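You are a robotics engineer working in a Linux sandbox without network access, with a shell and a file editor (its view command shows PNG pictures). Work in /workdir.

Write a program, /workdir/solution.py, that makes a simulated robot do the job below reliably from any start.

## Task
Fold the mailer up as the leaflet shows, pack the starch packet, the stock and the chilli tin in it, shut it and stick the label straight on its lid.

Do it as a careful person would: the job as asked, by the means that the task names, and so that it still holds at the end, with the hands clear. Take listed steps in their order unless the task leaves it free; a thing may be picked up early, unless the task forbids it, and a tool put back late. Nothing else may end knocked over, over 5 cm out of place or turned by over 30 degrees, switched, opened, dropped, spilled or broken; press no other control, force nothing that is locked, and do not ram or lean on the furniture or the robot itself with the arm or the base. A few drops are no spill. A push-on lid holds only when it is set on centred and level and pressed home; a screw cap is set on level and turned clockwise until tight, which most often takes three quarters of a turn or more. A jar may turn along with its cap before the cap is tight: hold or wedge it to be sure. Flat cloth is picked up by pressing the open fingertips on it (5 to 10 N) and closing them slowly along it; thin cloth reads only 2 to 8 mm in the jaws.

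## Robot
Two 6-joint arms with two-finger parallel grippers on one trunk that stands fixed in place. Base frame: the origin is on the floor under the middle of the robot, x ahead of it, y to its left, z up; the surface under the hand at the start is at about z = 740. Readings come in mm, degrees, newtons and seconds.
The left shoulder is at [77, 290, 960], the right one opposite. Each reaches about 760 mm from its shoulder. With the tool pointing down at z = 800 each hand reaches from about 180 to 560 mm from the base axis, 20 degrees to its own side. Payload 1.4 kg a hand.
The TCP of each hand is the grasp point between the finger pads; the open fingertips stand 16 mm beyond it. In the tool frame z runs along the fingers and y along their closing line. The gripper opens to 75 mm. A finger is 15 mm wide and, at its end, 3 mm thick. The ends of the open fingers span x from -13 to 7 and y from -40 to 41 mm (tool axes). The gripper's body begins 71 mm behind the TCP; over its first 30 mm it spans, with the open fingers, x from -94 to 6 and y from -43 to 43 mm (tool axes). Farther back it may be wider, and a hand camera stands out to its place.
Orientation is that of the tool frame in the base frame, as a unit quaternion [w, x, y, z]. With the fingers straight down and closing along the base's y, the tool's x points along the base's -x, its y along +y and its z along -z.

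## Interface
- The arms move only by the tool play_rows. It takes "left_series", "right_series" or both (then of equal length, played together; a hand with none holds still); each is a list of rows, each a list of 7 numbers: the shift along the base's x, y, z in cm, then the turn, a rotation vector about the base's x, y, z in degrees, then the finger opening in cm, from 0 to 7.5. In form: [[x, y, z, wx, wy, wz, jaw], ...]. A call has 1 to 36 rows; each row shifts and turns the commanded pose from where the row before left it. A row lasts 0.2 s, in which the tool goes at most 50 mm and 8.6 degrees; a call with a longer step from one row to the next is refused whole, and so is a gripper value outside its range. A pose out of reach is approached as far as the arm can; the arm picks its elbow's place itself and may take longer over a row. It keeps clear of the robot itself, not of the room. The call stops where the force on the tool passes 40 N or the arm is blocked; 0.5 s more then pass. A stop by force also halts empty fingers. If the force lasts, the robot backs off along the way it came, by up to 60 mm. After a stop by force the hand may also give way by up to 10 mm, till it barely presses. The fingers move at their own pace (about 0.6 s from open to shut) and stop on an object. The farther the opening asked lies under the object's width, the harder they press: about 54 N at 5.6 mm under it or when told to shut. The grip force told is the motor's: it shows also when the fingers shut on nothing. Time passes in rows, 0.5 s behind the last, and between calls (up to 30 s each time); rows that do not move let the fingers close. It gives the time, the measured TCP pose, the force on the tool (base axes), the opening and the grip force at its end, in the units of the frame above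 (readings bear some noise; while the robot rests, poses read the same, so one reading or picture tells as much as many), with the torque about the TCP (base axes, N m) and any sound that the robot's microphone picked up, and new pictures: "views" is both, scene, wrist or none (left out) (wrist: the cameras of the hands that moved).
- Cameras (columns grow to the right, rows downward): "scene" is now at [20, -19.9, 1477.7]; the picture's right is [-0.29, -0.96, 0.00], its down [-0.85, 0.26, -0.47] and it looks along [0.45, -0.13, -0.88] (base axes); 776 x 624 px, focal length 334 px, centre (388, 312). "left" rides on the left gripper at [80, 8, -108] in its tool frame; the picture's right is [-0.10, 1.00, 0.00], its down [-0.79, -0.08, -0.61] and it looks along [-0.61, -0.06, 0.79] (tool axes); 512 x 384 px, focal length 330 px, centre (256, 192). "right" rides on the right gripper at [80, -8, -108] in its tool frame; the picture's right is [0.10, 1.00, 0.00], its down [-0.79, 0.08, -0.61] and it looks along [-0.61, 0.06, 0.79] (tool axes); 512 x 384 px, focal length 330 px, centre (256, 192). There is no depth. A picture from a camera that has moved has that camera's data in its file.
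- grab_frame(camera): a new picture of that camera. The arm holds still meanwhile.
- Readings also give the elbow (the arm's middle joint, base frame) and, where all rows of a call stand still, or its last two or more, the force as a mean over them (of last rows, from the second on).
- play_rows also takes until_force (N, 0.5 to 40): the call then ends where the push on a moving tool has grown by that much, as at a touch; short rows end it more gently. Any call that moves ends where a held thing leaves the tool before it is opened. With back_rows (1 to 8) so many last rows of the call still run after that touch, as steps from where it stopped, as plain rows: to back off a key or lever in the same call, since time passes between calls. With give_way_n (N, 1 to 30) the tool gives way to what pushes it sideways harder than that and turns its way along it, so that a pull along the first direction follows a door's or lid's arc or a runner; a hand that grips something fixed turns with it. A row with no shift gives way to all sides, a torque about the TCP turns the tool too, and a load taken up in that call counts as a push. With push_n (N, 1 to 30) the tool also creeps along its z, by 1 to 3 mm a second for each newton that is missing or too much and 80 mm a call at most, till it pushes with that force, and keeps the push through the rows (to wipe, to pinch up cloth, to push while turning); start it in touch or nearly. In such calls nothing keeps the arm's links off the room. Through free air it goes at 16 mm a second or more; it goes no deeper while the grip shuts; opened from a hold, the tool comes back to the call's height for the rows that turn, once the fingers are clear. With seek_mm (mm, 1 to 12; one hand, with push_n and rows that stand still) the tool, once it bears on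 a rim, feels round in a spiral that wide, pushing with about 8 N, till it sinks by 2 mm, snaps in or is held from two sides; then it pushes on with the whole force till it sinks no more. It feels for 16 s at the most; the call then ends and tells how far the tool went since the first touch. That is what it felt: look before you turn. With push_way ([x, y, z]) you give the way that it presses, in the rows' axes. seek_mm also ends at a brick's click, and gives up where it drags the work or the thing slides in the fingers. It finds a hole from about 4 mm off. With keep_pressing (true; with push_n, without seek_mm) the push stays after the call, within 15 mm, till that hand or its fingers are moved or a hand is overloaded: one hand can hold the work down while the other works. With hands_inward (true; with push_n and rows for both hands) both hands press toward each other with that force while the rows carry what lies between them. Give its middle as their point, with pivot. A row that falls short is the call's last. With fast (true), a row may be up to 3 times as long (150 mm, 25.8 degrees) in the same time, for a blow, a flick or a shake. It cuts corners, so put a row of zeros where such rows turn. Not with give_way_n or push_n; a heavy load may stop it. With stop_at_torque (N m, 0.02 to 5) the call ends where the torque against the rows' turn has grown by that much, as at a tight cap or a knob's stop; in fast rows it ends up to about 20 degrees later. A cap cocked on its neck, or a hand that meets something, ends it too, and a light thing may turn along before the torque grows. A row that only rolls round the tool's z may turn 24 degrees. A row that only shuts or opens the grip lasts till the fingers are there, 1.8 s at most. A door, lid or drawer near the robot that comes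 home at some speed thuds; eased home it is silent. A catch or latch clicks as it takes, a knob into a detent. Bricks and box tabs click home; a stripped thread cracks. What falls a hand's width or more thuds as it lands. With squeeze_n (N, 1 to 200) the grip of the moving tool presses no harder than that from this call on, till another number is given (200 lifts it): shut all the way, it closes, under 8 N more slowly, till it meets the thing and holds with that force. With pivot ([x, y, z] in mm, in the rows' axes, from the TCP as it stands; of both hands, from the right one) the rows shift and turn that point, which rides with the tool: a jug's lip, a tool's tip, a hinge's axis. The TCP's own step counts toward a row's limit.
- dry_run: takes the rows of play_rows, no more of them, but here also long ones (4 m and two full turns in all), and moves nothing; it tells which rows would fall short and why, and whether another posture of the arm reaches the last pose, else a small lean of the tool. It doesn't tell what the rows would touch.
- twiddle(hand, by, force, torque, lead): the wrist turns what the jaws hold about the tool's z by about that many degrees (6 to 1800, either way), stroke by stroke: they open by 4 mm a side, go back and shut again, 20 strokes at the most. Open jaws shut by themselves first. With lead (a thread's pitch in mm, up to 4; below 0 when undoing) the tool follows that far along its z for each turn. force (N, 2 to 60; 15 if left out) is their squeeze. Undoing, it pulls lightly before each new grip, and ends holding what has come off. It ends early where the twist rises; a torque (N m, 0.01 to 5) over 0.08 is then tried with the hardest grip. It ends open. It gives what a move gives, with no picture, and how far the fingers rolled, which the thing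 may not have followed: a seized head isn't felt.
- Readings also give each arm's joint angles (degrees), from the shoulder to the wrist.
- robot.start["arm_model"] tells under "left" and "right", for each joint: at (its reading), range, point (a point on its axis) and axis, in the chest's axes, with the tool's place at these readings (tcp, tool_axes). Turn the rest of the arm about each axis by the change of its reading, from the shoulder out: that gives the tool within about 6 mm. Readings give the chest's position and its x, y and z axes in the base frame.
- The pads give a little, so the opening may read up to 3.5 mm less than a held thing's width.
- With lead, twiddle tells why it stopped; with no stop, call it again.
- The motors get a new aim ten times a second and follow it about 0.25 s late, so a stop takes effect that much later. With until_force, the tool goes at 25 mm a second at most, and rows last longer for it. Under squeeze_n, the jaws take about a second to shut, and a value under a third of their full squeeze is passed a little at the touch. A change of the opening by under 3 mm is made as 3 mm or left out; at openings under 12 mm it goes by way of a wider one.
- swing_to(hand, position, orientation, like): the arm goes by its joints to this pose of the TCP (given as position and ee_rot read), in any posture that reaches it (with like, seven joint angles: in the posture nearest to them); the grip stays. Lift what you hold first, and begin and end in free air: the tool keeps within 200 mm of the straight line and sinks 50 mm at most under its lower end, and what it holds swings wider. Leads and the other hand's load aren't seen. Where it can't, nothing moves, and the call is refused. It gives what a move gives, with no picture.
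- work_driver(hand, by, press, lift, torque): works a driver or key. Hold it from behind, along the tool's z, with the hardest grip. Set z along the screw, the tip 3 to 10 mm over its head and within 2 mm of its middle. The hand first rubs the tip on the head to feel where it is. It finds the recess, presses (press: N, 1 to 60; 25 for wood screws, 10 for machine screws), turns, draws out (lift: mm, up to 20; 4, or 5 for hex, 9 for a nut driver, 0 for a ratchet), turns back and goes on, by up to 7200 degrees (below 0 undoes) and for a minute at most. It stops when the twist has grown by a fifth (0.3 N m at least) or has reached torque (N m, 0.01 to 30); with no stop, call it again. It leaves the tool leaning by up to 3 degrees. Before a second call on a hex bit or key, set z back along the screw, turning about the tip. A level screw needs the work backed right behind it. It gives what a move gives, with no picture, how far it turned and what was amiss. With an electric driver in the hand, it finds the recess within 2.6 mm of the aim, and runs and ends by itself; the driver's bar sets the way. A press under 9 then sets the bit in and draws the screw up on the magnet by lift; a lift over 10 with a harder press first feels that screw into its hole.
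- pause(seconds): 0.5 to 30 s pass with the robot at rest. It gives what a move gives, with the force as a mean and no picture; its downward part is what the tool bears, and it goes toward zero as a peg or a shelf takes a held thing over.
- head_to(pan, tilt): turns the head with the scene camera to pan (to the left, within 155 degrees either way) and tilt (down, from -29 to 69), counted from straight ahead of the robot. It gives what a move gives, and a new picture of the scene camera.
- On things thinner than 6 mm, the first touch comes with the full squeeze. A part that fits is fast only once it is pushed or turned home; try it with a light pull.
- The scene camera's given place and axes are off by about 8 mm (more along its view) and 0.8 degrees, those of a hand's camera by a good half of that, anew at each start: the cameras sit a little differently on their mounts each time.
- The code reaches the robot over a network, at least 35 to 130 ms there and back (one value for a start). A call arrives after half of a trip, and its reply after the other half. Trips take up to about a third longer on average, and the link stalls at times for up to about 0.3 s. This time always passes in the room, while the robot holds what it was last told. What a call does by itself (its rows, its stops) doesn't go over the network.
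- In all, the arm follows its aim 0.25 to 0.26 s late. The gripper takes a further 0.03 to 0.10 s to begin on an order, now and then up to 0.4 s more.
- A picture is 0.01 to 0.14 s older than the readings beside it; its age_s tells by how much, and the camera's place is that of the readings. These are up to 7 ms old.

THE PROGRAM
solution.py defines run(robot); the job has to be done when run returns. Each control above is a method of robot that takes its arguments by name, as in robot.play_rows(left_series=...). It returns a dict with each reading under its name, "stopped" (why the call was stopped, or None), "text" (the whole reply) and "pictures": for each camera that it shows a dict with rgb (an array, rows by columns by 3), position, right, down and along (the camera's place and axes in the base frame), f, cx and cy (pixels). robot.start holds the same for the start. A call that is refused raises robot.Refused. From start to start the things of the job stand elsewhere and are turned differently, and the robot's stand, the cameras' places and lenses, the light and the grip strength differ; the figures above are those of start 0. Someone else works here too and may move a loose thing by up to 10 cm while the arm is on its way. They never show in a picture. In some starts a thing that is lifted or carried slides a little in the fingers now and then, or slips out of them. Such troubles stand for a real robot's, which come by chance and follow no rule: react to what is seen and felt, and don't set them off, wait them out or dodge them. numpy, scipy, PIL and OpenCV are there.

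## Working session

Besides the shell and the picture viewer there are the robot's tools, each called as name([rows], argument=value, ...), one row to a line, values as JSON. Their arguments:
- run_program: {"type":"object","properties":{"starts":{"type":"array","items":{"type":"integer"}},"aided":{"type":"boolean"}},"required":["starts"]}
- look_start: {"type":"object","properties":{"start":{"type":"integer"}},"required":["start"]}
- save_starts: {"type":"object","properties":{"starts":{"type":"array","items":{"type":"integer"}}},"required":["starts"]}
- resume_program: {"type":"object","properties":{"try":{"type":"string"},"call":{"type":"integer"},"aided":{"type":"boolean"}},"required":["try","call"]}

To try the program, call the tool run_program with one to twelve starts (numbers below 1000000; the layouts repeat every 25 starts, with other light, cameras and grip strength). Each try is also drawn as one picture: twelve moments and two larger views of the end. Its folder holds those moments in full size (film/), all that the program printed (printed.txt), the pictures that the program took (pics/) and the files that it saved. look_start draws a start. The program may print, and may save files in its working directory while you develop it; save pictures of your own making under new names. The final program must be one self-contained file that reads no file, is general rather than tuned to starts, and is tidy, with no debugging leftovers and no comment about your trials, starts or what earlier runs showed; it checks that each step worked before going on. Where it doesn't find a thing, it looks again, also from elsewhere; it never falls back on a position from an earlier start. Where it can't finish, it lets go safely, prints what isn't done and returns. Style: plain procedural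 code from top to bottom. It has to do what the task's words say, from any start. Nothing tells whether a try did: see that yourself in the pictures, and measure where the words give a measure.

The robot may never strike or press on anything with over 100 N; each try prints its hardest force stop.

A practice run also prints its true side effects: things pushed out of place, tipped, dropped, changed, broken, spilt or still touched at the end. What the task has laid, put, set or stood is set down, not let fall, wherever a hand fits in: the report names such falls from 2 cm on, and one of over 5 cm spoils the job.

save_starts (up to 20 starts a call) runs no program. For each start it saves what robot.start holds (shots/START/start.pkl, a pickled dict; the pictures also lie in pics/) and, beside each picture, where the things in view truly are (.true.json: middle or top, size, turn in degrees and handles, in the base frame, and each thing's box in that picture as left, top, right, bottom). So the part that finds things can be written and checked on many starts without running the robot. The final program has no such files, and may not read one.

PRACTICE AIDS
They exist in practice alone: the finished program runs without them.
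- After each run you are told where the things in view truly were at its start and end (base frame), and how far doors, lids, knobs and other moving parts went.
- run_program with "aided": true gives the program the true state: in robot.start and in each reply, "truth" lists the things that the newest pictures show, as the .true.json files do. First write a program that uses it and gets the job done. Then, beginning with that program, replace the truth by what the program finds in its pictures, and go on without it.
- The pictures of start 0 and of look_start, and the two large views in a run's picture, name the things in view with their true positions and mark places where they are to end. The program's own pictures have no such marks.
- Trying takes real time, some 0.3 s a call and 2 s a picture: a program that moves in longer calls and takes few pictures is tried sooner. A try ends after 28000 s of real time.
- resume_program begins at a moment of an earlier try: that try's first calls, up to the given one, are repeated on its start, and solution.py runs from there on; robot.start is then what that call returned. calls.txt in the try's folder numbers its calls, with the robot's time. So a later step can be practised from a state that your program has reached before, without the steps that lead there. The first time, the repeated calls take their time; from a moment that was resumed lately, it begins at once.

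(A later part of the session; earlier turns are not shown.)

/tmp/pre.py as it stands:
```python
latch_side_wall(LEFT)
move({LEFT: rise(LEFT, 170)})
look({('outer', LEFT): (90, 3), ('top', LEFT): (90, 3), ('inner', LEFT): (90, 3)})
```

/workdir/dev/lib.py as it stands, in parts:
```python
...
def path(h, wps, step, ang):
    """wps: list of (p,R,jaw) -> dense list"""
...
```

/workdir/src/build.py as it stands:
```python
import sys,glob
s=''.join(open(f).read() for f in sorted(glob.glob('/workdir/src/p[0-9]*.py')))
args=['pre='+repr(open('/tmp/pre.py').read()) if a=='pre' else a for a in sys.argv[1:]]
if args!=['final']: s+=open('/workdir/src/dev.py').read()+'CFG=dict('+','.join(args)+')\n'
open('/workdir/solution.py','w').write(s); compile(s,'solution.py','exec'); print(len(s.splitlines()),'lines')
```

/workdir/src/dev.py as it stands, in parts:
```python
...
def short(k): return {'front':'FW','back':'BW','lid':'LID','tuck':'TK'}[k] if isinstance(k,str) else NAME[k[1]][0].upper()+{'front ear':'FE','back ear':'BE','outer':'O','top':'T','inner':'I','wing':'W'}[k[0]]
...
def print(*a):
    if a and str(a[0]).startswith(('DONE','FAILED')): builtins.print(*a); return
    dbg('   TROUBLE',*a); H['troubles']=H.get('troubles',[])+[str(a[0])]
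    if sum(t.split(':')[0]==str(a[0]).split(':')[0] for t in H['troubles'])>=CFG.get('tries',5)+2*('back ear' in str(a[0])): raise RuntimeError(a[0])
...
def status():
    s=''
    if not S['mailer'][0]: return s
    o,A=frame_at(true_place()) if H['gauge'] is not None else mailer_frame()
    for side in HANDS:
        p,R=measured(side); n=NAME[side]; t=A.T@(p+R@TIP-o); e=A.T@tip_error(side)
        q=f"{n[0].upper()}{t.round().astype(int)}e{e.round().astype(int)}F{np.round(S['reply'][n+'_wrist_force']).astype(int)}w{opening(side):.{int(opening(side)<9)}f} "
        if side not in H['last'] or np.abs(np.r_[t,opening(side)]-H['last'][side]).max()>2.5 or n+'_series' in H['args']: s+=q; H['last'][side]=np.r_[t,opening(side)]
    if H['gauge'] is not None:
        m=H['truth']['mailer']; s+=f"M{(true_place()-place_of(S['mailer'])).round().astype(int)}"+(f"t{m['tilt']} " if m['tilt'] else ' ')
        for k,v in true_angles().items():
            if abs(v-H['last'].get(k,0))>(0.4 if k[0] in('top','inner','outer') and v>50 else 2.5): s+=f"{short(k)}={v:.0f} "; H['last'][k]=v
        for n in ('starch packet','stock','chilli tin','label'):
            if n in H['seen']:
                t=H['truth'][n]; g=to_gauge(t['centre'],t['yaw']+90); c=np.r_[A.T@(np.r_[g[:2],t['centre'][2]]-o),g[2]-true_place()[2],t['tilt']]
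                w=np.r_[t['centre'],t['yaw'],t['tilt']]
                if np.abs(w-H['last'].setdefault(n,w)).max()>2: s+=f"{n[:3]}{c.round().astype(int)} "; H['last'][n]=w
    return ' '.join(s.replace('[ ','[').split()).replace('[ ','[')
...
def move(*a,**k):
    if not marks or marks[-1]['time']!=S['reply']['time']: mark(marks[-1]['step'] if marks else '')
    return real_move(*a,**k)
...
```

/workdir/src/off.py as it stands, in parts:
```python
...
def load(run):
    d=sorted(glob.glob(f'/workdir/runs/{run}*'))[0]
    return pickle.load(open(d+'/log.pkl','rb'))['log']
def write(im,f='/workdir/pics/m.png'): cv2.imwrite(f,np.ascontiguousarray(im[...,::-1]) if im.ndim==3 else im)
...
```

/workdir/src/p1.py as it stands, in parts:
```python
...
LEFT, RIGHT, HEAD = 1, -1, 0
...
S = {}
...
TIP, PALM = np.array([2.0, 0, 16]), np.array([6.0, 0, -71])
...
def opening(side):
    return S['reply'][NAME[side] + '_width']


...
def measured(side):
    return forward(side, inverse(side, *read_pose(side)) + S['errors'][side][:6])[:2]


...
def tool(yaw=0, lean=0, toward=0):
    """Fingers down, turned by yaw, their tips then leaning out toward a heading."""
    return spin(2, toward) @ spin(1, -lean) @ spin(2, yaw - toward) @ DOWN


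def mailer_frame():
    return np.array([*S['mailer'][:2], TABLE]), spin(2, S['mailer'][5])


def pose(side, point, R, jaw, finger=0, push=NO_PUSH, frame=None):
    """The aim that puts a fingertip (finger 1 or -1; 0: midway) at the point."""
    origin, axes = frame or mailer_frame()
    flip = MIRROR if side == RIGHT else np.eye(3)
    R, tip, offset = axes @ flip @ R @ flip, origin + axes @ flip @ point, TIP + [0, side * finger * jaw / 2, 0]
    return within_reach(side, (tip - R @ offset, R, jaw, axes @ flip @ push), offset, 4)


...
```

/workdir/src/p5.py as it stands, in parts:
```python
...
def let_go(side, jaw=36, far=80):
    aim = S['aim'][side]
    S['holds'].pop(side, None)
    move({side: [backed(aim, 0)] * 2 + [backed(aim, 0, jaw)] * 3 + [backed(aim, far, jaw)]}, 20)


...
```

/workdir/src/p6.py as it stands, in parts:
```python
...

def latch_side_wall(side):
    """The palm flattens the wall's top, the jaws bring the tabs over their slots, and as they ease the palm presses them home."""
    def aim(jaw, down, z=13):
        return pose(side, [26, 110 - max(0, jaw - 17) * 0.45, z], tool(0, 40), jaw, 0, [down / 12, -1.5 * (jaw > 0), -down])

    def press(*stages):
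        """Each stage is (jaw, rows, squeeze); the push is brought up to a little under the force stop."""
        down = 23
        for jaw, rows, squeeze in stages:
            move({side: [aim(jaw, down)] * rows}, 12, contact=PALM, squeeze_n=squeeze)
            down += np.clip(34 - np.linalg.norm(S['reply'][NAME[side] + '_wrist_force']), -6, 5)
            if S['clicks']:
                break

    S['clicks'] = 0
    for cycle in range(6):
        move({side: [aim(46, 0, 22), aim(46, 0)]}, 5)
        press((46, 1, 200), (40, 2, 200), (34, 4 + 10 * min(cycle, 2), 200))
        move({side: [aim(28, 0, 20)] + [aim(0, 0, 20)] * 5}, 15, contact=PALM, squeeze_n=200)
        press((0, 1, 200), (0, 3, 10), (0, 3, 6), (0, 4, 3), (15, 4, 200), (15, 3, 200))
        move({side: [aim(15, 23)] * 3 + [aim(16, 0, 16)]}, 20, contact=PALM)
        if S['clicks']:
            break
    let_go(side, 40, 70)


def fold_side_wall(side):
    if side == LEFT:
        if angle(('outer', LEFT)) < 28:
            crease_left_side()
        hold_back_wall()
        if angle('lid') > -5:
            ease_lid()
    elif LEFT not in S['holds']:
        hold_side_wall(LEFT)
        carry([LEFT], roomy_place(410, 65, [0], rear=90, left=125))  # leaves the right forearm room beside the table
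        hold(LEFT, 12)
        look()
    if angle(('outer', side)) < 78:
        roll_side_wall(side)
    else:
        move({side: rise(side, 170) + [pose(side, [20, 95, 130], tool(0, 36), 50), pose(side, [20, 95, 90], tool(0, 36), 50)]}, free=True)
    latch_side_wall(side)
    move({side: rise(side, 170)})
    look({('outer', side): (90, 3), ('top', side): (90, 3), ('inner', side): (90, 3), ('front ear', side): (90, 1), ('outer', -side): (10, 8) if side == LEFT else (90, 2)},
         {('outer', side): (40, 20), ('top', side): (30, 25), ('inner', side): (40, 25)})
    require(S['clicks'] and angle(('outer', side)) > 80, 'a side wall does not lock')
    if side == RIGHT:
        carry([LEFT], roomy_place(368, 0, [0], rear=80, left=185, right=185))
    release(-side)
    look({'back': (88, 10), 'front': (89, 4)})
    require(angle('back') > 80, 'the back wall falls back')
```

```bash
cd /workdir; cat runs/085_start113/dbg.txt runs/086_start105/dbg.txt | sed 's/latch_side_wall//' | cut -c1-130
```

```text
=== pre
#153 :1137 L[27 92 22]e[3 -5 9]F[-2 2 7]w46 R[27 -111 35]e[-2 -3 -3]F[0 0 16]w2.0 M[2 0 0] FW=84 BW=91 LID=-8 LFE=92 LBE=97 LO=90 
#154 /press:1130 L[25 95 16]e[1 -2 3]F[-5 0 27]w46 M[2 0 0]
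#155 /press:1130 L[22 100 14]e[-2 -1 1]F[-6 -3 31]w40 M[2 0 0] LT=29
#156 /press:1130 L[22 103 13]e[-2 0 0]F[-4 -3 31]w34 M[2 0 0] LBE=91 LO=90 LT=36 LI=120
#157 :1139 L[29 111 24]e[5 1 4]F[3 -2 0]w8.2 M[2 0 0] LO=90 LT=56 LI=123
#158 /press:1130 L[24 113 15]e[1 2 2]F[-7 0 28]w8.4 M[2 0 0] LT=59 LI=121
#159 /press:1130 L[21 114 12]e[-2 4 -1]F[-8 1 30]w8.4 M[2 0 0] LT=59 LI=120
#160 /press:1130 L[21 114 12]e[-3 4 -1]F[-9 2 33]w8.4 M[2 0 0]
#161 /press:1130 L[21 115 11]e[-3 4 -2]F[-8 0 33]w8.4 M[2 0 0] LT=60
#162 /press:1130 L[20 112 10]e[-3 1 -3]F[-6 0 32]w15 M[2 0 0] LO=90 LT=72 LI=102
#163 /press:1130 L[20 112 10]e[-3 1 -3]F[-5 -1 34]w15 M[2 0 0]
#164 :1141 L[28 107 22]e[4 -3 6]F[0 1 -1]w16 M[2 0 0] LT=71 LI=103
#165 :1137 L[30 92 23]e[5 -5 10]F[-2 2 4]w46 M[2 0 1] LFE=89 LO=88 LT=52 LI=96
#166 /press:1130 L[28 95 17]e[3 -2 4]F[-4 -2 27]w46 M[2 0 1] LT=58 LI=91
#167 /press:1130 L[26 100 13]e[1 0 0]F[-2 -4 28]w40 M[2 0 1] LT=70 LI=84
#168 /press:1130 L[23 103 11]e[0 0 -2]F[-1 -6 29]w34 M[2 0 0] LO=89 LT=77 LI=80
#169 :1139 L[28 110 22]e[3 0 2]F[3 -3 0]w8.4 M[2 0 1] LO=90 LT=66 LI=113 LW=-1
#170 /press:1130 L[23 113 14]e[-3 3 1]F[-3 -1 28]w8.4 M[2 0 1]
#171 /press:1130 L[21 114 10]e[-5 4 -3]F[-4 -2 31]w8.8 M[2 0 1] LT=68 LI=112
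#172 /press:1130 L[20 114 9]e[-6 4 -4]F[-4 -2 35]w9 M[2 0 1] LT=69 LI=111
#173 /press:1130 L[20 114 9]e[-6 4 -4]F[-7 0 34]w9 M[2 0 1] LT=70 LI=110
#174 /press:1130 L[21 111 10]e[-5 1 -3]F[-5 0 33]w15 M[2 0 1] LI=109
#175 /press:1130 L[21 111 10]e[-5 1 -3]F[-5 1 35]w15 M[2 0 1]
#176 :1141 L[28 107 21]e[3 -3 5]F[0 0 -2]w15 M[2 0 1] LO=90 LT=68 LI=106
#177 :1137 L[30 90 22]e[4 -7 9]F[0 1 4]w46 M[2 0 1] LO=89 LT=54 LI=93
#178 /press:1130 L[29 94 16]e[3 -3 3]F[-2 -1 24]w46 M[2 0 1] LO=88 LT=76 LI=74
#179 /press:1130 L[26 100 12]e[0 0 -1]F[-2 -3 26]w39 M[2 0 1] LO=89 LT=85 LI=69
#180 /press:1130 L[24 103 9]e[-1 1 -4]F[-3 -3 28]w32 M[2 0 1] LT=92 LI=68
#181 :1139 L[25 111 21]e[2 0 1]F[2 -2 0]w8.4 M[3 -1 0] LO=90 LT=67 LI=113
#182 /press:1130 L[19 113 14]e[-4 2 1]F[0 -2 28]w8.4 M[3 -1 0]
#183 /press:1130 L[17 114 10]e[-6 3 -3]F[-3 -1 32]w8.8 M[3 -1 0] LT=69 LI=111
#184 /press:1130 L[16 114 9]e[-6 3 -4]F[-1 -3 34]w9 M[3 -1 0] LT=70 LI=110
#185 /press:1130 L[16 114 8]e[-6 3 -5]F[-3 -3 32]w9 M[3 -1 0] LT=80 LI=100
   >> heard click, click
#186 :1141 L[23 108 18]e[1 -3 2]F[0 1 -2]w15 M[3 -1 0] LO=90 LT=89 LI=90
#187 /let_go:755 L[-20 110 73]e[2 -1 3]F[3 -2 -2]w40 M[3 -1 0]
#188 <module>:2 L[-22 110 160]e[0 -1 3]F[0 0 -2]w40 M[3 -1 0] FW=88
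#189 look:642 L[-54 215 183]e[0 -1 3]F[-1 0 -1]w50 M[3 -1 0]
   see q=0.76 at [418.   7.   0.] err[-1.6  0.3  0.4] RO-8 0.7s
RESULT DONE
=== pre
#237 :1137 L[25 90 21]e[0 -8 8]F[-1 2 4]w46 R[29 -110 35]e[-4 -1 -4]F[-1 -1 17]w2.1 M[1 -1 0] FW=86 BW=92 LID=-7 LFE=90 LBE=90 LO=
#238 /press:1130 L[23 95 13]e[-1 -3 0]F[-4 0 27]w46 M[1 -1 0] LT=74 LI=75
#239 /press:1130 L[23 100 8]e[-2 -1 -5]F[-3 -4 28]w40 M[1 -1 0] LO=89 LT=95 LI=58
#240 /press:1130 L[21 104 5]e[-3 0 -8]F[-2 -4 31]w33 M[1 -1 0] LT=97 LI=61
#241 :1139 L[28 110 23]e[6 -2 3]F[2 -4 -2]w8.5 M[2 -1 -1] LO=90 LT=68 LI=112
#242 /press:1130 L[22 112 13]e[0 1 0]F[-2 -2 26]w8.5 M[2 -1 -1]
#243 /press:1130 L[20 114 6]e[-2 3 -7]F[-2 -4 30]w9 M[2 -1 -1] LT=69 LI=111
#244 /press:1130 L[28 110 23]e[8 -3 10]F[0 2 4]w9 R[33 -110 41]e[4 -2 3]F[1 0 0]w2.1 M[6 -3 0]t1 LT=70 LI=110
   STOPPED stopped in row 4 (left hand): the arm was blocked; the commanded pose is now the measured one

#245 <module>:74 L[26 110 23]e[0 -1 0]F[-2 2 5]w9 R[34 -109 41]e[-1 0 0]F[0 -1 0]w2.1 M[6 -3 -1]t1
RESULT FAILED pre: Trouble('stopped in row 4 (left hand): the arm was blocked; the commanded pose is now the measured one')
```

```bash
cd /workdir; cat src/off.py; cat > /tmp/lat2.py <<'E'
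import sys; sys.path.insert(0,'/workdir/src')
from off import *
for run in sys.argv[1:]:
    d=f'/workdir/runs/{run}'
    P=pickle.load(open(d+'/log.pkl','rb')); T={}
    S.update(P['S'])
    print('##',run)
    for e in P['log']:
        for t in e['r'].get('truth',[]): T[t['name']]=t
        if 'press' in e['where'] and 'mailer left wall top' in T:
            S['reply']=e['r']; p,R=measured(LEFT); o,A=mailer_frame()
            g=lambda s:T['mailer '+s]['now']
            print(e['n'],'palm',(A.T@(p+R@PALM-o)).round(1),'z',np.degrees(np.arcsin((A.T@R[:,2])[:2])).round(1),'yaw',np.degrees(np.arcsin((A.T@R[:,1])[0])).round(1),'cam',(p+R@[80,8,-108]).round(),' '.join(f"{a}={g(s):.1f}" for a,s in (('FW','front wall'),('BW','back wall'),('LT','left wall top'),('LI','left inner wall'))),e['r']['left_width'],e['r']['left_ft_torque'])
E
python3 /tmp/lat2.py 086_start105 085_start113 | cut -c1-200
```

```text
"""offline helpers: exec the parts into this module"""
import os; os.environ['OMP_NUM_THREADS']='1'
import sys,glob,pickle,time
for f in sorted(glob.glob('/workdir/src/p[0-9]*.py')): exec(compile(open(f).read(),f,'exec'))
cv2.setNumThreads(1)
np.set_printoptions(precision=1,suppress=True,linewidth=200)
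def load(run):
    d=sorted(glob.glob(f'/workdir/runs/{run}*'))[0]
    return pickle.load(open(d+'/log.pkl','rb'))['log']
def write(im,f='/workdir/pics/m.png'): cv2.imwrite(f,np.ascontiguousarray(im[...,::-1]) if im.ndim==3 else im)
def grid(ims,cols):
    h=max(i.shape[0] for i in ims); w=max(i.shape[1] for i in ims); G=np.zeros((h*((len(ims)+cols-1)//cols),w*cols,3),np.uint8)
    for k,i in enumerate(ims):
        if i.ndim==2: i=np.dstack([i]*3)
        G[h*(k//cols):h*(k//cols)+i.shape[0],w*(k%cols):w*(k%cols)+i.shape[1]]=i
    return G
def overlay(views,x,scale=2,text=''):
    ims=[]
    for v,e in zip(views,model_edges(views,x)):
        k=scale if v['camera'] else scale*1.2
        im=cv2.resize(v['rgb'],None,fx=k,fy=k,interpolation=cv2.INTER_CUBIC); im=(255*(im/255.)**.7).astype(np.uint8)
        sc=lookup(v['fine'],e['bins'],e['pixels'])
        for p,n,s in zip(e['pixels'],e['normals'],sc):
            c=(0,255,0) if s>.05 else (90,90,255) if s==0 else (255,0,0); d=np.array([-n[1],n[0]])*1.2; q=(p+.5)*k-.5
            cv2.line(im,tuple(((q-d)*16).astype(int)),tuple(((q+d)*16).astype(int)),c,1,cv2.LINE_AA,4)
        if not v['camera'] and len(e['pixels']):
            c=np.clip(((e['pixels'].min(0)+e['pixels'].max(0))/2*k-[128*scale,96*scale]).astype(int),0,None); im=im[c[1]:c[1]+int(192*scale),c[0]:c[0]+int(256*scale)]
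        else: im=im[::-1,::-1]
        im=np.ascontiguousarray(im); cv2.putText(im,text+NAME[v['camera']][0],(2,12),0,.45,(255,255,0),1); ims.append(im)
    return ims
## 086_start105Traceback (most recent call last):
  File "/tmp/lat2.py", line 13, in <module>
    print(e['n'],'palm',(A.T@(p+R@PALM-o)).round(1),'z',np.degrees(np.arcsin((A.T@R[:,2])[:2])).round(1),'yaw',np.degrees(np.arcsin((A.T@R[:,1])[0])).round(1),'cam',(p+R@[80,8,-108]).round(),' '.join(f"{a}={g(s):.1f}" for a,s in (('FW','front wall'),('BW','back wall'),('LT','left wall top'),('LI','left inner wall'))),e['r']['left_width'],e['r']['left_ft_torque'])
                                                                                                                                                                                               ~~~~~~~~^^^^^^^^^^^^^^^^^^^^^^^^^^^^^^^^^^^^^^^^^^^^^^^^^^^^^^^^^^^^^^^^^^^^^^^^^^^^^^^^^^^^^^^^^^^^^^^^^^^^^^^^^^^^^^^^^^^^^^^
  File "/tmp/lat2.py", line 13, in <genexpr>
    print(e['n'],'palm',(A.T@(p+R@PALM-o)).round(1),'z',np.degrees(np.arcsin((A.T@R[:,2])[:2])).round(1),'yaw',np.degrees(np.arcsin((A.T@R[:,1])[0])).round(1),'cam',(p+R@[80,8,-108]).round(),' '.join(f"{a}={g(s):.1f}" for a,s in (('FW','front wall'),('BW','back wall'),('LT','left wall top'),('LI','left inner wall'))),e['r']['left_width'],e['r']['left_ft_torque'])
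                                                                                                                                                                                                               ~^^^
  File "/tmp/lat2.py", line 12, in <lambda>
    g=lambda s:T['mailer '+s]['now']
               ~^^^^^^^^^^^^^
KeyError: 'mailer front wall'
```

View /workdir/runs/086_start105/film.png

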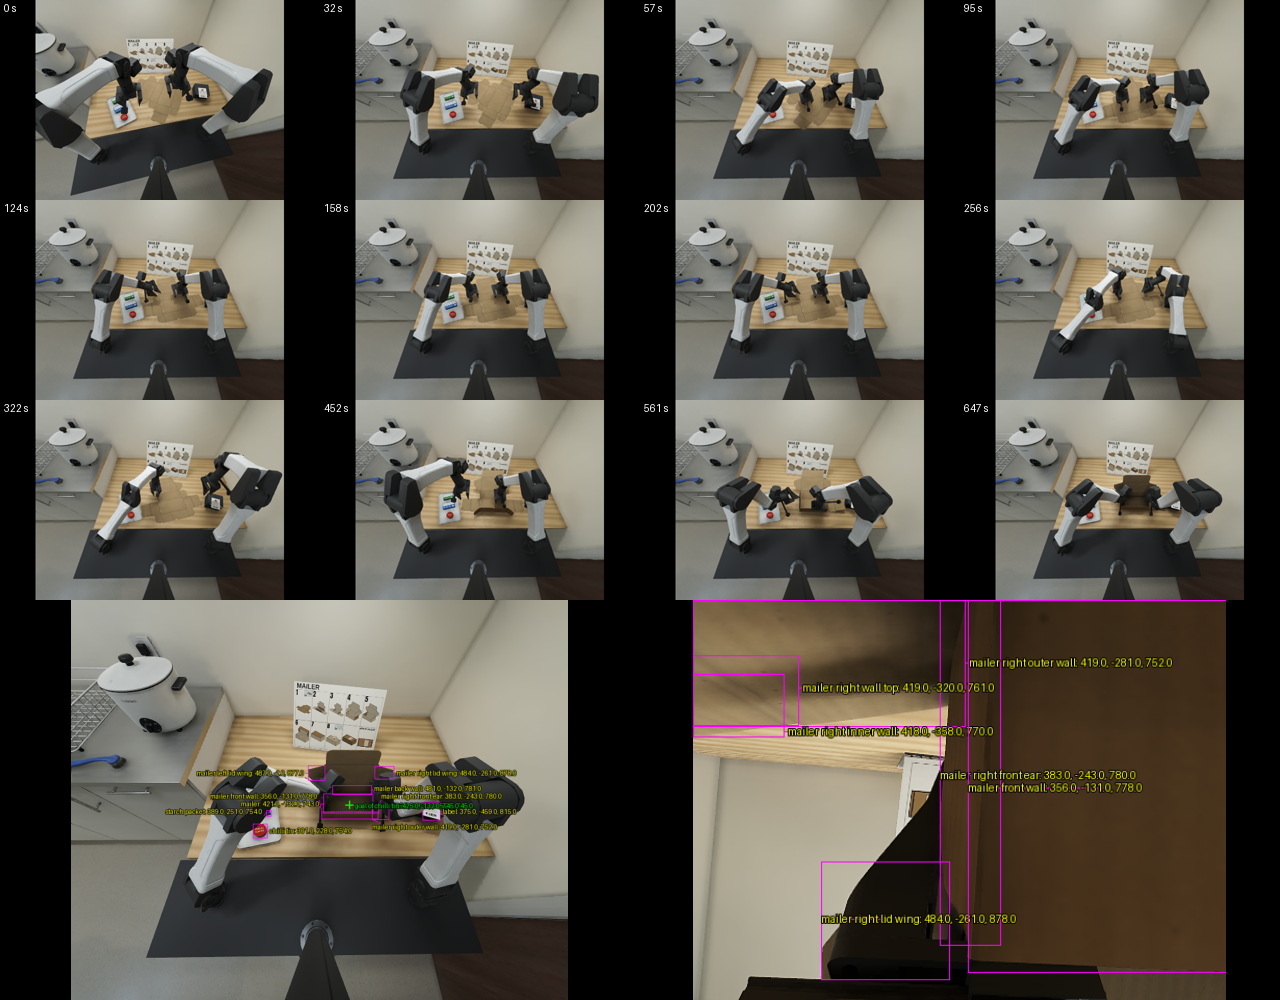

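```bash
cd /workdir; sed -i "s/g=lambda s:T\['mailer '+s\]\['now'\]/g=lambda s:T.get('mailer '+s,{'now':0})['now']/" /tmp/lat2.py; python3 /tmp/lat2.py 086_start105 085_start113 | cut -c1-200; python3 - <<'E'
import sys; sys.path.insert(0,'/workdir/src')
from off import *
L=load('086_start105')
print(L[-2]['r']['text'])
for e in L[-4:]: print(e['r']['left_joint angles'], e['r']['left_elbow'])
E
```

```text
## 086_start105
238 palm [-35.6  95.1  75.9] z [41.1 -0.7] yaw 1.0 cam [297. -12. 795.] FW=0.0 BW=0.0 LT=73.8 LI=74.7 46.2 [0.46, 1.13, 0.0]
239 palm [-36.4  98.9  70.9] z [41.2 -0.2] yaw 1.2 cam [297.  -8. 790.] FW=0.0 BW=0.0 LT=95.2 LI=58.0 40.0 [0.74, 1.26, 0.17]
240 palm [-37.6 102.9  67.6] z [41.1 -0.2] yaw 1.3 cam [295.  -3. 787.] FW=0.0 BW=0.0 LT=97.4 LI=61.1 32.7 [0.68, 1.36, 0.16]
242 palm [-33.6 111.1  75.8] z [40.7 -0.3] yaw 0.6 cam [299.   4. 796.] FW=0.0 BW=0.0 LT=68.0 LI=112.0 8.5 [0.57, 1.58, 0.18]
243 palm [-34.8 112.4  70.4] z [40.1  0.1] yaw 0.4 cam [297.   5. 791.] FW=0.0 BW=0.0 LT=69.1 LI=110.9 9.0 [0.72, 1.72, 0.49]
244 palm [-28.4 107.9  83.4] z [43.  -0.6] yaw -0.3 cam [305.  -1. 800.] FW=0.0 BW=0.0 LT=69.9 LI=110.1 9.2 [0.06, 0.41, 0.07]
## 085_start113
154 palm [-33.9  96.3  79.3] z [41.  -0.3] yaw 1.4 cam [303. 113. 799.] FW=84.4 BW=91.3 LT=24.6 LI=122.1 46.0 [0.49, 1.11, 0.12]
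155 palm [-36.8 100.5  76.4] z [41.3 -0.2] yaw 1.7 cam [301. 118. 796.] FW=84.4 BW=91.3 LT=28.7 LI=122.0 40.0 [0.52, 1.23, 0.15]
156 palm [-37.3 103.4  75.9] z [41.2  0. ] yaw 1.5 cam [300. 121. 795.] FW=84.4 BW=91.3 LT=35.7 LI=119.9 34.0 [0.5, 1.2, 0.23]
158 palm [-34.5 113.7  77.8] z [41.1 -0.2] yaw 0.6 cam [303. 129. 797.] FW=84.4 BW=91.2 LT=58.7 LI=120.9 8.4 [0.02, 0.21, 0.04]
159 palm [-37.3 114.6  75.4] z [41.   0.1] yaw 0.6 cam [300. 130. 795.] FW=84.4 BW=91.2 LT=59.3 LI=120.3 8.4 [0.0, 0.54, 0.1]
160 palm [-37.6 114.8  74.8] z [40.9  0.1] yaw 0.7 cam [299. 131. 794.] FW=84.4 BW=91.2 LT=59.6 LI=120.0 8.4 [-0.12, 0.54, -0.02]
161 palm [-37.8 115.   74.6] z [40.9  0.1] yaw 0.7 cam [299. 131. 794.] FW=84.4 BW=91.2 LT=59.7 LI=119.9 8.4 [-0.08, 0.57, 0.03]
162 palm [-37.9 111.9  73.5] z [40.8  0.2] yaw 0.3 cam [299. 127. 793.] FW=84.4 BW=91.2 LT=71.7 LI=102.4 15.4 [0.3, 1.03, 0.33]
163 palm [-38.  112.1  73.2] z [40.8  0. ] yaw 0.5 cam [299. 128. 793.] FW=84.4 BW=91.1 LT=71.8 LI=102.3 15.4 [0.26, 1.42, 0.36]
166 palm [-32.8  96.8  79.7] z [41.7 -0.2] yaw 0.8 cam [305. 113. 798.] FW=84.6 BW=91.2 LT=58.5 LI=91.2 45.8 [0.44, 1.16, 0.13]
167 palm [-35.2 100.2  75.4] z [41.6  0.5] yaw 0.4 cam [302. 116. 794.] FW=84.6 BW=91.1 LT=70.0 LI=83.6 39.6 [0.63, 1.41, 0.56]
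168 palm [-36.2 102.8  72.9] z [41.9  0.7] yaw 0.0 cam [301. 118. 791.] FW=84.6 BW=91.1 LT=77.1 LI=80.4 34.0 [0.7, 1.49, 0.69]
170 palm [-36.9 114.1  77.7] z [40.1 -0.1] yaw 0.3 cam [300. 129. 798.] FW=84.6 BW=91.2 LT=66.5 LI=113.5 8.4 [0.04, 1.43, 0.13]
171 palm [-38.5 114.5  74.4] z [39.7  0.2] yaw 0.3 cam [298. 130. 796.] FW=84.6 BW=91.2 LT=68.0 LI=112.0 8.8 [0.32, 1.51, 0.39]
172 palm [-39.2 114.8  73.6] z [39.7  0.3] yaw 0.3 cam [297. 130. 795.] FW=84.6 BW=91.2 LT=69.3 LI=110.7 9.0 [0.21, 1.44, 0.37]
173 palm [-39.1 115.   73.6] z [39.7  0.3] yaw 0.3 cam [297. 130. 795.] FW=84.6 BW=91.2 LT=69.8 LI=110.2 9.0 [0.06, 1.37, 0.24]
174 palm [-38.5 112.4  74. ] z [40.  -0.5] yaw 0.8 cam [298. 128. 795.] FW=84.6 BW=91.2 LT=69.8 LI=109.2 15.2 [-0.04, 1.32, 0.06]
175 palm [-38.8 112.4  73.8] z [39.9 -0.4] yaw 0.7 cam [298. 128. 795.] FW=84.6 BW=91.2 LT=69.7 LI=109.2 15.2 [-0.1, 1.36, 0.0]
178 palm [-32.6  95.7  78.6] z [41.9 -0.3] yaw 0.7 cam [305. 111. 797.] FW=84.6 BW=91.1 LT=75.9 LI=73.7 46.0 [0.41, 1.14, 0.1]
179 palm [-35.4 100.3  74.4] z [41.5  0.2] yaw 0.6 cam [302. 116. 793.] FW=84.6 BW=91.1 LT=85.3 LI=69.0 38.8 [0.7, 1.01, 0.56]
180 palm [-36.7 103.6  71.2] z [41.5  0.4] yaw 0.4 cam [301. 119. 790.] FW=84.6 BW=91.1 LT=91.6 LI=67.7 32.2 [0.58, 1.22, 0.33]
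182 palm [-37.2 113.3  78.3] z [39.7 -0.5] yaw 0.5 cam [299. 129. 800.] FW=84.6 BW=91.1 LT=67.3 LI=112.6 8.4 [0.29, 2.19, 0.3]
183 palm [-38.7 113.8  74.6] z [39. -0.] yaw 0.4 cam [298. 129. 797.] FW=84.6 BW=91.1 LT=69.3 LI=110.7 8.8 [0.26, 1.71, 0.31]
184 palm [-39.2 113.9  73.9] z [39.2  0. ] yaw 0.3 cam [297. 129. 796.] FW=84.6 BW=91.1 LT=70.5 LI=109.5 9.0 [0.41, 2.09, 0.47]
185 palm [-39.8 114.   72.8] z [39.7 -0.1] yaw 0.2 cam [297. 129. 794.] FW=84.6 BW=91.1 LT=80.4 LI=99.9 9.2 [0.43, 1.46, 0.55]
time: 645.8
left_position: [434.6, -31.4, 781.8]
left_ee_rot: [0.377, -0.009, 0.925, -0.038]
left_wrist_force: [-0.3, 2.2, 4.5]
left_mean force: [-2.34, -3.38, 34.73]
left_ft_torque: [0.06, 0.41, 0.07]
left_width: 9.2
left_finger_force: 7.2
left_joint angles: [47.7, 42.1, 0.0, 102.6, -0.6, 118.3, 39.5]
left_elbow: [192.0, 154.0, 1155.8]
right_position: [442.9, -242.4, 785.5]
right_ee_rot: [0.421, -0.015, 0.907, -0.02]
right_wrist_force: [0.8, 0.3, 0.3]
right_mean force: [-0.61, -0.81, 12.7]
right_ft_torque: [0.03, -0.24, 0.03]
right_width: 2.1
right_finger_force: 57.1
right_joint angles: [12.5, 23.6, 0.0, 144.4, -36.9, 100.8, 5.7]
right_elbow: [182.9, -272.8, 1202.1]
left joints allow a turn about the tool's z of: [160.0, -80.0]
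chest position: [0.1, 0.0, 959.8]
chest axes: [[1.0, 0.0001, 0.0], [-0.0001, 1.0, 0.0], [0.0, 0.0, 1.0]]
head pan, tilt: [0.0, 59.9]
stops so far: 3, the hardest at 40 N
stopped in row 4 (left hand): the arm was blocked; the commanded pose is now the measured one
[47.6, 42.9, 0.0, 102.4, 1.0, 117.0, 39.2] [195.0, 152.0, 1152.8]
[47.7, 43.6, 0.0, 102.6, 0.9, 117.0, 39.3] [196.1, 150.9, 1151.3]
[47.7, 42.1, 0.0, 102.6, -0.6, 118.3, 39.5] [192.0, 154.0, 1155.8]
[47.8, 42.0, 0.0, 102.5, -0.6, 118.2, 39.4] [192.0, 154.0, 1155.8]
```

```bash
cd /workdir; cat > /tmp/lat3.py <<'E'
import sys; sys.path.insert(0,'/workdir/src')
from off import *
for d in sorted(glob.glob(f'/workdir/runs/{sys.argv[1]}_start*')):
    P=pickle.load(open(d+'/log.pkl','rb')); T={}; out={}; n=0
    for e in P['log']:
        for t in e['r'].get('truth',[]): T[t['name']]=t
        if 'latch' in e['where'] and 'let_go' not in e['where']:
            s=[k for k in ('left','right') if e['aim'][1 if k=='left' else -1][0][2]<790 and abs(np.degrees(np.arccos(-e['aim'][1 if k=='left' else -1][1][2,2]))-40)<3 and not (k=='right' and 1<e['r']['right_width']<3)]
            if not s: continue
            s=s[-1]
            g=lambda q:T.get(f'mailer {s} '+q,{'now':0})['now']
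            out.setdefault(s,[]).append(f"{g('wall top'):.1f}/{g('wall top')+g('inner wall')-180:+.1f}/{g('outer wall')-90:+.1f}@{e['r'][s+'_wrist_force'][2]:.0f}"+('*' if 'click' in str(e['r'].get('heard')) else ''))
    for s,v in out.items(): print(d[-3:],s[0],' '.join(v[1:8]))
E
python3 /tmp/lat3.py 083
```

```text
100 l 94.1/-18.3/-0.8@23 69.5/+0.0/+0.0@29 78.6/+0.3/-0.2@29 80.9/+0.2/-0.3@28* 90.8/-0.6/-0.4@1
100 r 98.3/-19.1/-0.5@22 74.9/+0.2/+0.2@26 89.5/+0.4/-0.3@27* 91.2/-0.5/-0.4@-2
102 l 95.9/-19.7/-0.4@23 68.9/+0.0/+0.0@30 70.5/+0.0/-0.1@29 80.3/+0.3/-0.3@28* 90.6/-0.6/-0.4@-2
102 r 98.1/-20.1/-0.8@23 72.2/+0.2/+0.0@30 84.0/+0.3/-0.3@29* 90.6/-0.6/-0.4@2
105 l 95.4/-17.5/-0.3@21 68.6/+0.1/+0.0@27 68.9/+0.0/+0.0@27 69.5/+0.0/+0.0@28 69.9/+0.0/-0.1@27 69.4/-1.1/-0.1@-0 69.3/-1.2/-0.1@4
109 l 93.4/-20.0/-0.8@23 69.4/+0.1/+0.0@30 76.1/+0.2/-0.2@30 80.8/+0.3/-0.3@30* 90.3/-0.5/-0.4@-2
109 r 98.2/-19.9/-0.6@22 74.8/+0.2/+0.1@28 87.9/+0.4/-0.3@27* 89.9/-0.5/-0.4@-1
112 l 73.1/-20.3/-1.3@22 68.6/+0.1/+0.0@26 68.7/+0.0/+0.0@27 69.1/+0.0/+0.0@28 69.4/+0.0/+0.0@28 72.1/-6.3/-0.5@-2 60.2/-31.9/-0.5@5
112 r 99.1/-20.1/+0.3@24 77.9/+0.3/-0.2@29 82.2/+0.3/-0.3@27* 90.1/-0.6/-0.4@1
113 l 36.4/-21.9/-0.4@22 57.8/-0.5/+0.4@26 59.5/-0.4/+0.3@26 60.6/-0.3/+0.3@26 61.1/-0.3/+0.3@27 69.3/-5.2/-0.3@-1 49.3/-33.6/-2.4@4
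114 l 93.5/-19.0/-0.8@25 68.8/+0.1/+0.0@29 70.8/+0.1/-0.1@30 80.8/+0.2/-0.3@28* 90.2/-0.6/-0.4@-2
114 r 99.2/-19.9/+0.3@21 69.9/+0.0/+0.1@30 87.0/+0.4/-0.3@27* 90.7/-0.6/-0.4@1
116 l 95.6/-19.3/-0.8@22 68.9/+0.1/+0.0@29 74.5/+0.1/-0.2@29 83.5/+0.3/-0.3@27* 90.6/-0.5/-0.4@1
116 r 98.5/-19.3/-0.3@22 69.1/+0.1/+0.0@29 83.4/+0.3/-0.3@27* 90.3/-0.6/-0.4@-1
119 l 95.2/-18.4/+0.3@24 69.2/+0.1/+0.0@29 85.9/+0.3/-0.3@28* 89.4/-0.6/-0.4@-1
119 r 99.1/-19.4/+0.2@21 72.9/+0.2/+0.0@26 90.8/+0.4/-0.2@27* 90.8/-0.6/-0.4@-1
121 l 54.9/-21.8/+0.4@27 54.5/-19.4/+0.3@1 57.0/-0.5/+0.4@34 58.9/-0.4/+0.4@33 60.2/-0.4/+0.3@34 61.0/-0.3/+0.3@33 71.0/-5.4/-0.4@4
124 l 92.1/-17.0/-0.5@23 67.9/+0.0/+0.0@31 78.1/+0.3/-0.2@30 82.5/+0.3/-0.3@29* 90.4/-0.6/-0.4@0
124 r 99.1/-20.1/+0.3@22 73.3/+0.1/+0.0@27 88.3/+0.4/-0.3@27* 90.1/-0.6/-0.4@-2
```

```bash
cd /workdir; python3 - <<'E'
s=open('src/p6.py').read()
old=s[s.index('def latch_side_wall'):s.index('def fold_side_wall')]
new='''def latch_side_wall(side):
    """The palm flattens the wall's top; the jaws bring the tabs over their slots and guide them loosely, and the palm presses them home."""
    def aim(jaw, down, z=13):
        return pose(side, [26, 110 - max(0, jaw - 17) * 0.45, z], tool(0, 40), jaw, 0, [down / 12, -1.5 * (jaw > 17), -down])

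    S['clicks'] = 0
    for gap in (9.6, 9.1, 10, 9.6, 8.6):
        move({side: [aim(50, 0, 22), aim(50, 0)]}, 5)
        move({side: [aim(50, 25)] * 3 + [aim(jaw, 24) for jaw in (44, 38, 34, 34)]}, 12, contact=PALM)
        move({side: [aim(28, 0, 20)] + [aim(0, 0, 20)] * 5}, 15, contact=PALM, squeeze_n=200)
        move({side: [aim(14, 0, 20)] * 3}, 15, contact=PALM, squeeze_n=200)
        move({side: [aim(gap, 0, 20)] * 3}, 15, contact=PALM, squeeze_n=200)
        move({side: [aim(gap, 12)] * 3}, 15, contact=PALM)
        move({side: [aim(gap, 18)] * 3}, 15, contact=PALM)
        move({side: [aim(gap, 25)] * 4}, 15, contact=PALM)
        move({side: [aim(15, 25)] * 3 + [aim(16, 0, 16)]}, 20, contact=PALM)
        if S['clicks']:
            break
    let_go(side, 40, 70)


'''
open('src/p6.py','w').write(s.replace(old,new))
s=open('src/dev.py').read()
s=s.replace("""w{opening(side):.{int(opening(side)<9)}f} \"""","""w{opening(side):.{int(opening(side)<12)}f}{'/%.0f'%S['reply'][n+'_finger_force'] if 5<opening(side)<12 else ''} \"""")
s=s.replace("""s+=f"{short(k)}={v:.0f} "; H""","""s+=f"{short(k)}={v:.{int(k[0] in('top','inner') and v>60)}f} "; H""")
open('src/dev.py','w').write(s)
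E
python3 src/build.py pre "first='end'" override=False tries=3 "pics=('latch',)"
```

```text
1788 lines
```

resume_program(try="083_start105", call=236, aided=true)

```text
start 105: the program ran to its end; ended at 675 s after 21 calls; force stops 0; side effects: kit box right back ear is still touched; picture: runs/087_start105/film.png
truly, at the start (base frame, mm): mailer middle [452.0, -178.0, 741.0], turned -30.0 degrees; starch packet middle [394.0, 234.0, 754.0], turned -69.0 degrees; mailer inside top [454.0, -175.0, 743.0], turned -30.0 degrees; stock middle [478.0, 262.0, 754.0], turned -69.0 degrees; chilli tin middle [307.0, 206.0, 754.0], turned -72.0 degrees; label middle [375.0, -459.0, 815.0], turned -108.0 degrees; mailer left front ear middle [284.0, -192.0, 741.0], turned to -0.0 degrees (shut 90.0, open 0.0); mailer left outer wall middle [322.0, -102.0, 741.0], turned to 0.0 degrees (shut 90.0, open 0.0); mailer left wall top middle [288.0, -82.0, 741.0], turned to 0.0 degrees (shut 90.0, open 0.0); mailer left inner wall middle [254.0, -62.0, 741.0], turned to 0.0 degrees (shut 90.0, open 0.0); mailer front wall middle [402.0, -263.0, 741.0], turned to 0.0 degrees (shut 90.0, open 0.0); mailer left back ear middle [382.0, -25.0, 741.0], turned to 0.0 degrees (shut 90.0, open 0.0); mailer left lid wing middle [439.0, 55.0, 741.0], turned to 0.0 degrees (shut 90.0, open 0.0); white goods tray middle [391.0, 233.0, 747.0], turned -72.0 degrees; mailer back wall middle [501.0, -94.0, 741.0], turned to -0.0 degrees (shut 90.0, open 0.0); mailer right front ear middle [521.0, -331.0, 741.0], turned to -0.0 degrees (shut 90.0, open 0.0)
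truly, at the end (base frame, mm): mailer middle [416.0, -130.0, 741.0], turned -90.0 degrees; starch packet middle [389.0, 251.0, 754.0], turned -75.0 degrees; mailer inside top [420.0, -130.0, 743.0], turned -90.0 degrees; stock middle [476.0, 271.0, 754.0], turned -75.0 degrees; chilli tin middle [301.0, 228.0, 754.0], turned -77.0 degrees; label middle [375.0, -459.0, 815.0], turned -108.0 degrees; mailer right back ear middle [449.0, -240.0, 776.0], turned to 89.1 degrees (shut 90.0, open 0.0); mailer right front ear middle [380.0, -241.0, 778.0], turned to 86.7 degrees (shut 90.0, open 0.0); mailer right outer wall middle [415.0, -279.0, 750.0], turned to 13.0 degrees (shut 90.0, open 0.0); mailer right wall top middle [415.0, -318.0, 759.0], turned to 0.2 degrees (shut 90.0, open 0.0); mailer right lid wing middle [482.0, -259.0, 874.0], turned to 0.2 degrees (shut 90.0, open 0.0); mailer back wall middle [476.0, -130.0, 778.0], turned to 91.1 degrees (shut 90.0, open 0.0); mailer right inner wall middle [415.0, -356.0, 768.0], turned to -0.3 degrees (shut 90.0, open 0.0); mailer front wall middle [353.0, -129.0, 778.0], turned to 88.0 degrees (shut 90.0, open 0.0); mailer lid middle [482.0, -130.0, 874.0], turned to -7.3 degrees (shut 90.0, open 0.0); mailer left lid wing middle [483.0, 0.0, 874.0], turned to -1.4 degrees (shut 90.0, open 0.0)
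truly, parts that move: mailer left front ear turns from 90 (shut) to 0 (open) degrees: -0 at the start, -0 to 89.9 on the way, 89.5 at the end; mailer left outer wall turns from 90 (shut) to 0 (open) degrees: 0 at the start, 0 to 90.1 on the way, 89.6 at the end; mailer left wall top turns from 90 (shut) to 0 (open) degrees: 0 at the start, 0 to 97.7 on the way, 89.3 at the end; mailer left inner wall turns from 90 (shut) to 0 (open) degrees: 0 at the start, 0 to 113.2 on the way, 90.1 at the end; mailer front wall turns from 90 (shut) to 0 (open) degrees: 0 at the start, 0 to 88 on the way, 88 at the end; mailer left back ear turns from 90 (shut) to 0 (open) degrees: 0 at the start, 0 to 0 on the way, 0 at the end; mailer left lid wing turns from 90 (shut) to 0 (open) degrees: 0 at the start, -1.4 to 0 on the way, -1.4 at the end; mailer back wall turns from 90 (shut) to 0 (open) degrees: -0 at the start, -0 to 91.2 on the way, 91.1 at the end
DONE
```

```bash
cd /workdir; cat runs/087_start105/dbg.txt | sed 's/latch_side_wall//' | cut -c1-130
```

```text
=== pre
#237 :1128 L[25 89 22]e[1 -7 9]F[-2 2 4]w49 R[29 -110 35]e[-4 -1 -4]F[-1 -1 17]w2.1 M[1 -1 0] FW=86 BW=91 LID=-7 LFE=90 LBE=90 LO=
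#238 :1129 L[24 101 11]e[-1 -2 -2]F[-4 -3 24]w34 M[1 -1 0] LT=97.7 LI=60
#239 :1130 L[29 110 23]e[3 -1 3]F[3 -3 -2]w8.5/46 M[0 -1 0] LO=90 LT=66.7 LI=113.2
#240 :1131 L[28 109 23]e[3 -2 3]F[2 -2 -1]w14 M[0 -1 0] LT=69.8 LI=106.3
#241 :1132 L[28 110 23]e[3 -2 3]F[1 -1 0]w10.1/5 M[0 -1 0] LT=69.2 LI=109.7
#242 :1133 L[27 110 17]e[1 -1 4]F[-3 1 16]w10.1/5 M[0 -1 0]
#243 :1134 L[26 111 15]e[1 0 2]F[-2 -2 22]w10.1/5 M[0 -1 0]
#244 :1135 L[23 114 8]e[-3 3 -5]F[-4 -2 28]w10.1/5 M[0 -1 0]
#245 :1136 L[27 111 21]e[1 -1 5]F[1 -2 1]w15 M[0 -1 0]
#246 :1128 L[29 88 22]e[3 -8 9]F[-1 1 3]w50 M[0 -1 0]
#247 :1129 L[27 102 14]e[1 -1 1]F[-3 -3 23]w34 M[0 -1 0] LT=69.7 LI=109.1
#248 :1130 L[30 111 22]e[5 -1 2]F[3 -6 0]w8.5/57 M[1 -1 0] LT=68.8 LI=111.3
#249 :1131 L[29 110 22]e[4 -2 2]F[2 -2 -1]w14 M[0 -1 0] LT=69.7 LI=106.6
#250 :1132 L[28 111 22]e[4 -1 2]F[2 -3 0]w9.4/3 M[1 -1 0] LT=69.2 LI=110.8
#251 :1133 L[26 111 16]e[2 0 3]F[-2 0 17]w9.7/3 M[1 -1 0] LT=69.7
#252 :1134 L[26 111 15]e[1 0 2]F[-2 -1 22]w9.4/2 M[1 -1 0] LT=70.5 LI=109.5
#253 :1135 L[22 114 7]e[-2 3 -6]F[-1 -1 27]w9.7/4 M[1 -1 0] LT=89.4 LI=90.9
   >> heard click, click
#254 :1136 L[28 110 20]e[3 -2 4]F[4 -4 0]w14 M[1 -1 0] LO=90 LI=90.1
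#255 /let_go:755 L[-20 112 68]e[0 1 -1]F[3 -3 -1]w40 M[1 -1 0]
#256 <module>:2 L[-21 113 159]e[0 2 3]F[0 1 -3]w40 M[1 -1 0]
#257 look:642 L[-51 216 184]e[1 0 4]F[-4 2 -2]w51 M[1 -1 0]
   see q=0.70 at [ 416. -114.    2.] err[-0.4  0.4  0.8] RO-12 0.7s
RESULT DONE
```

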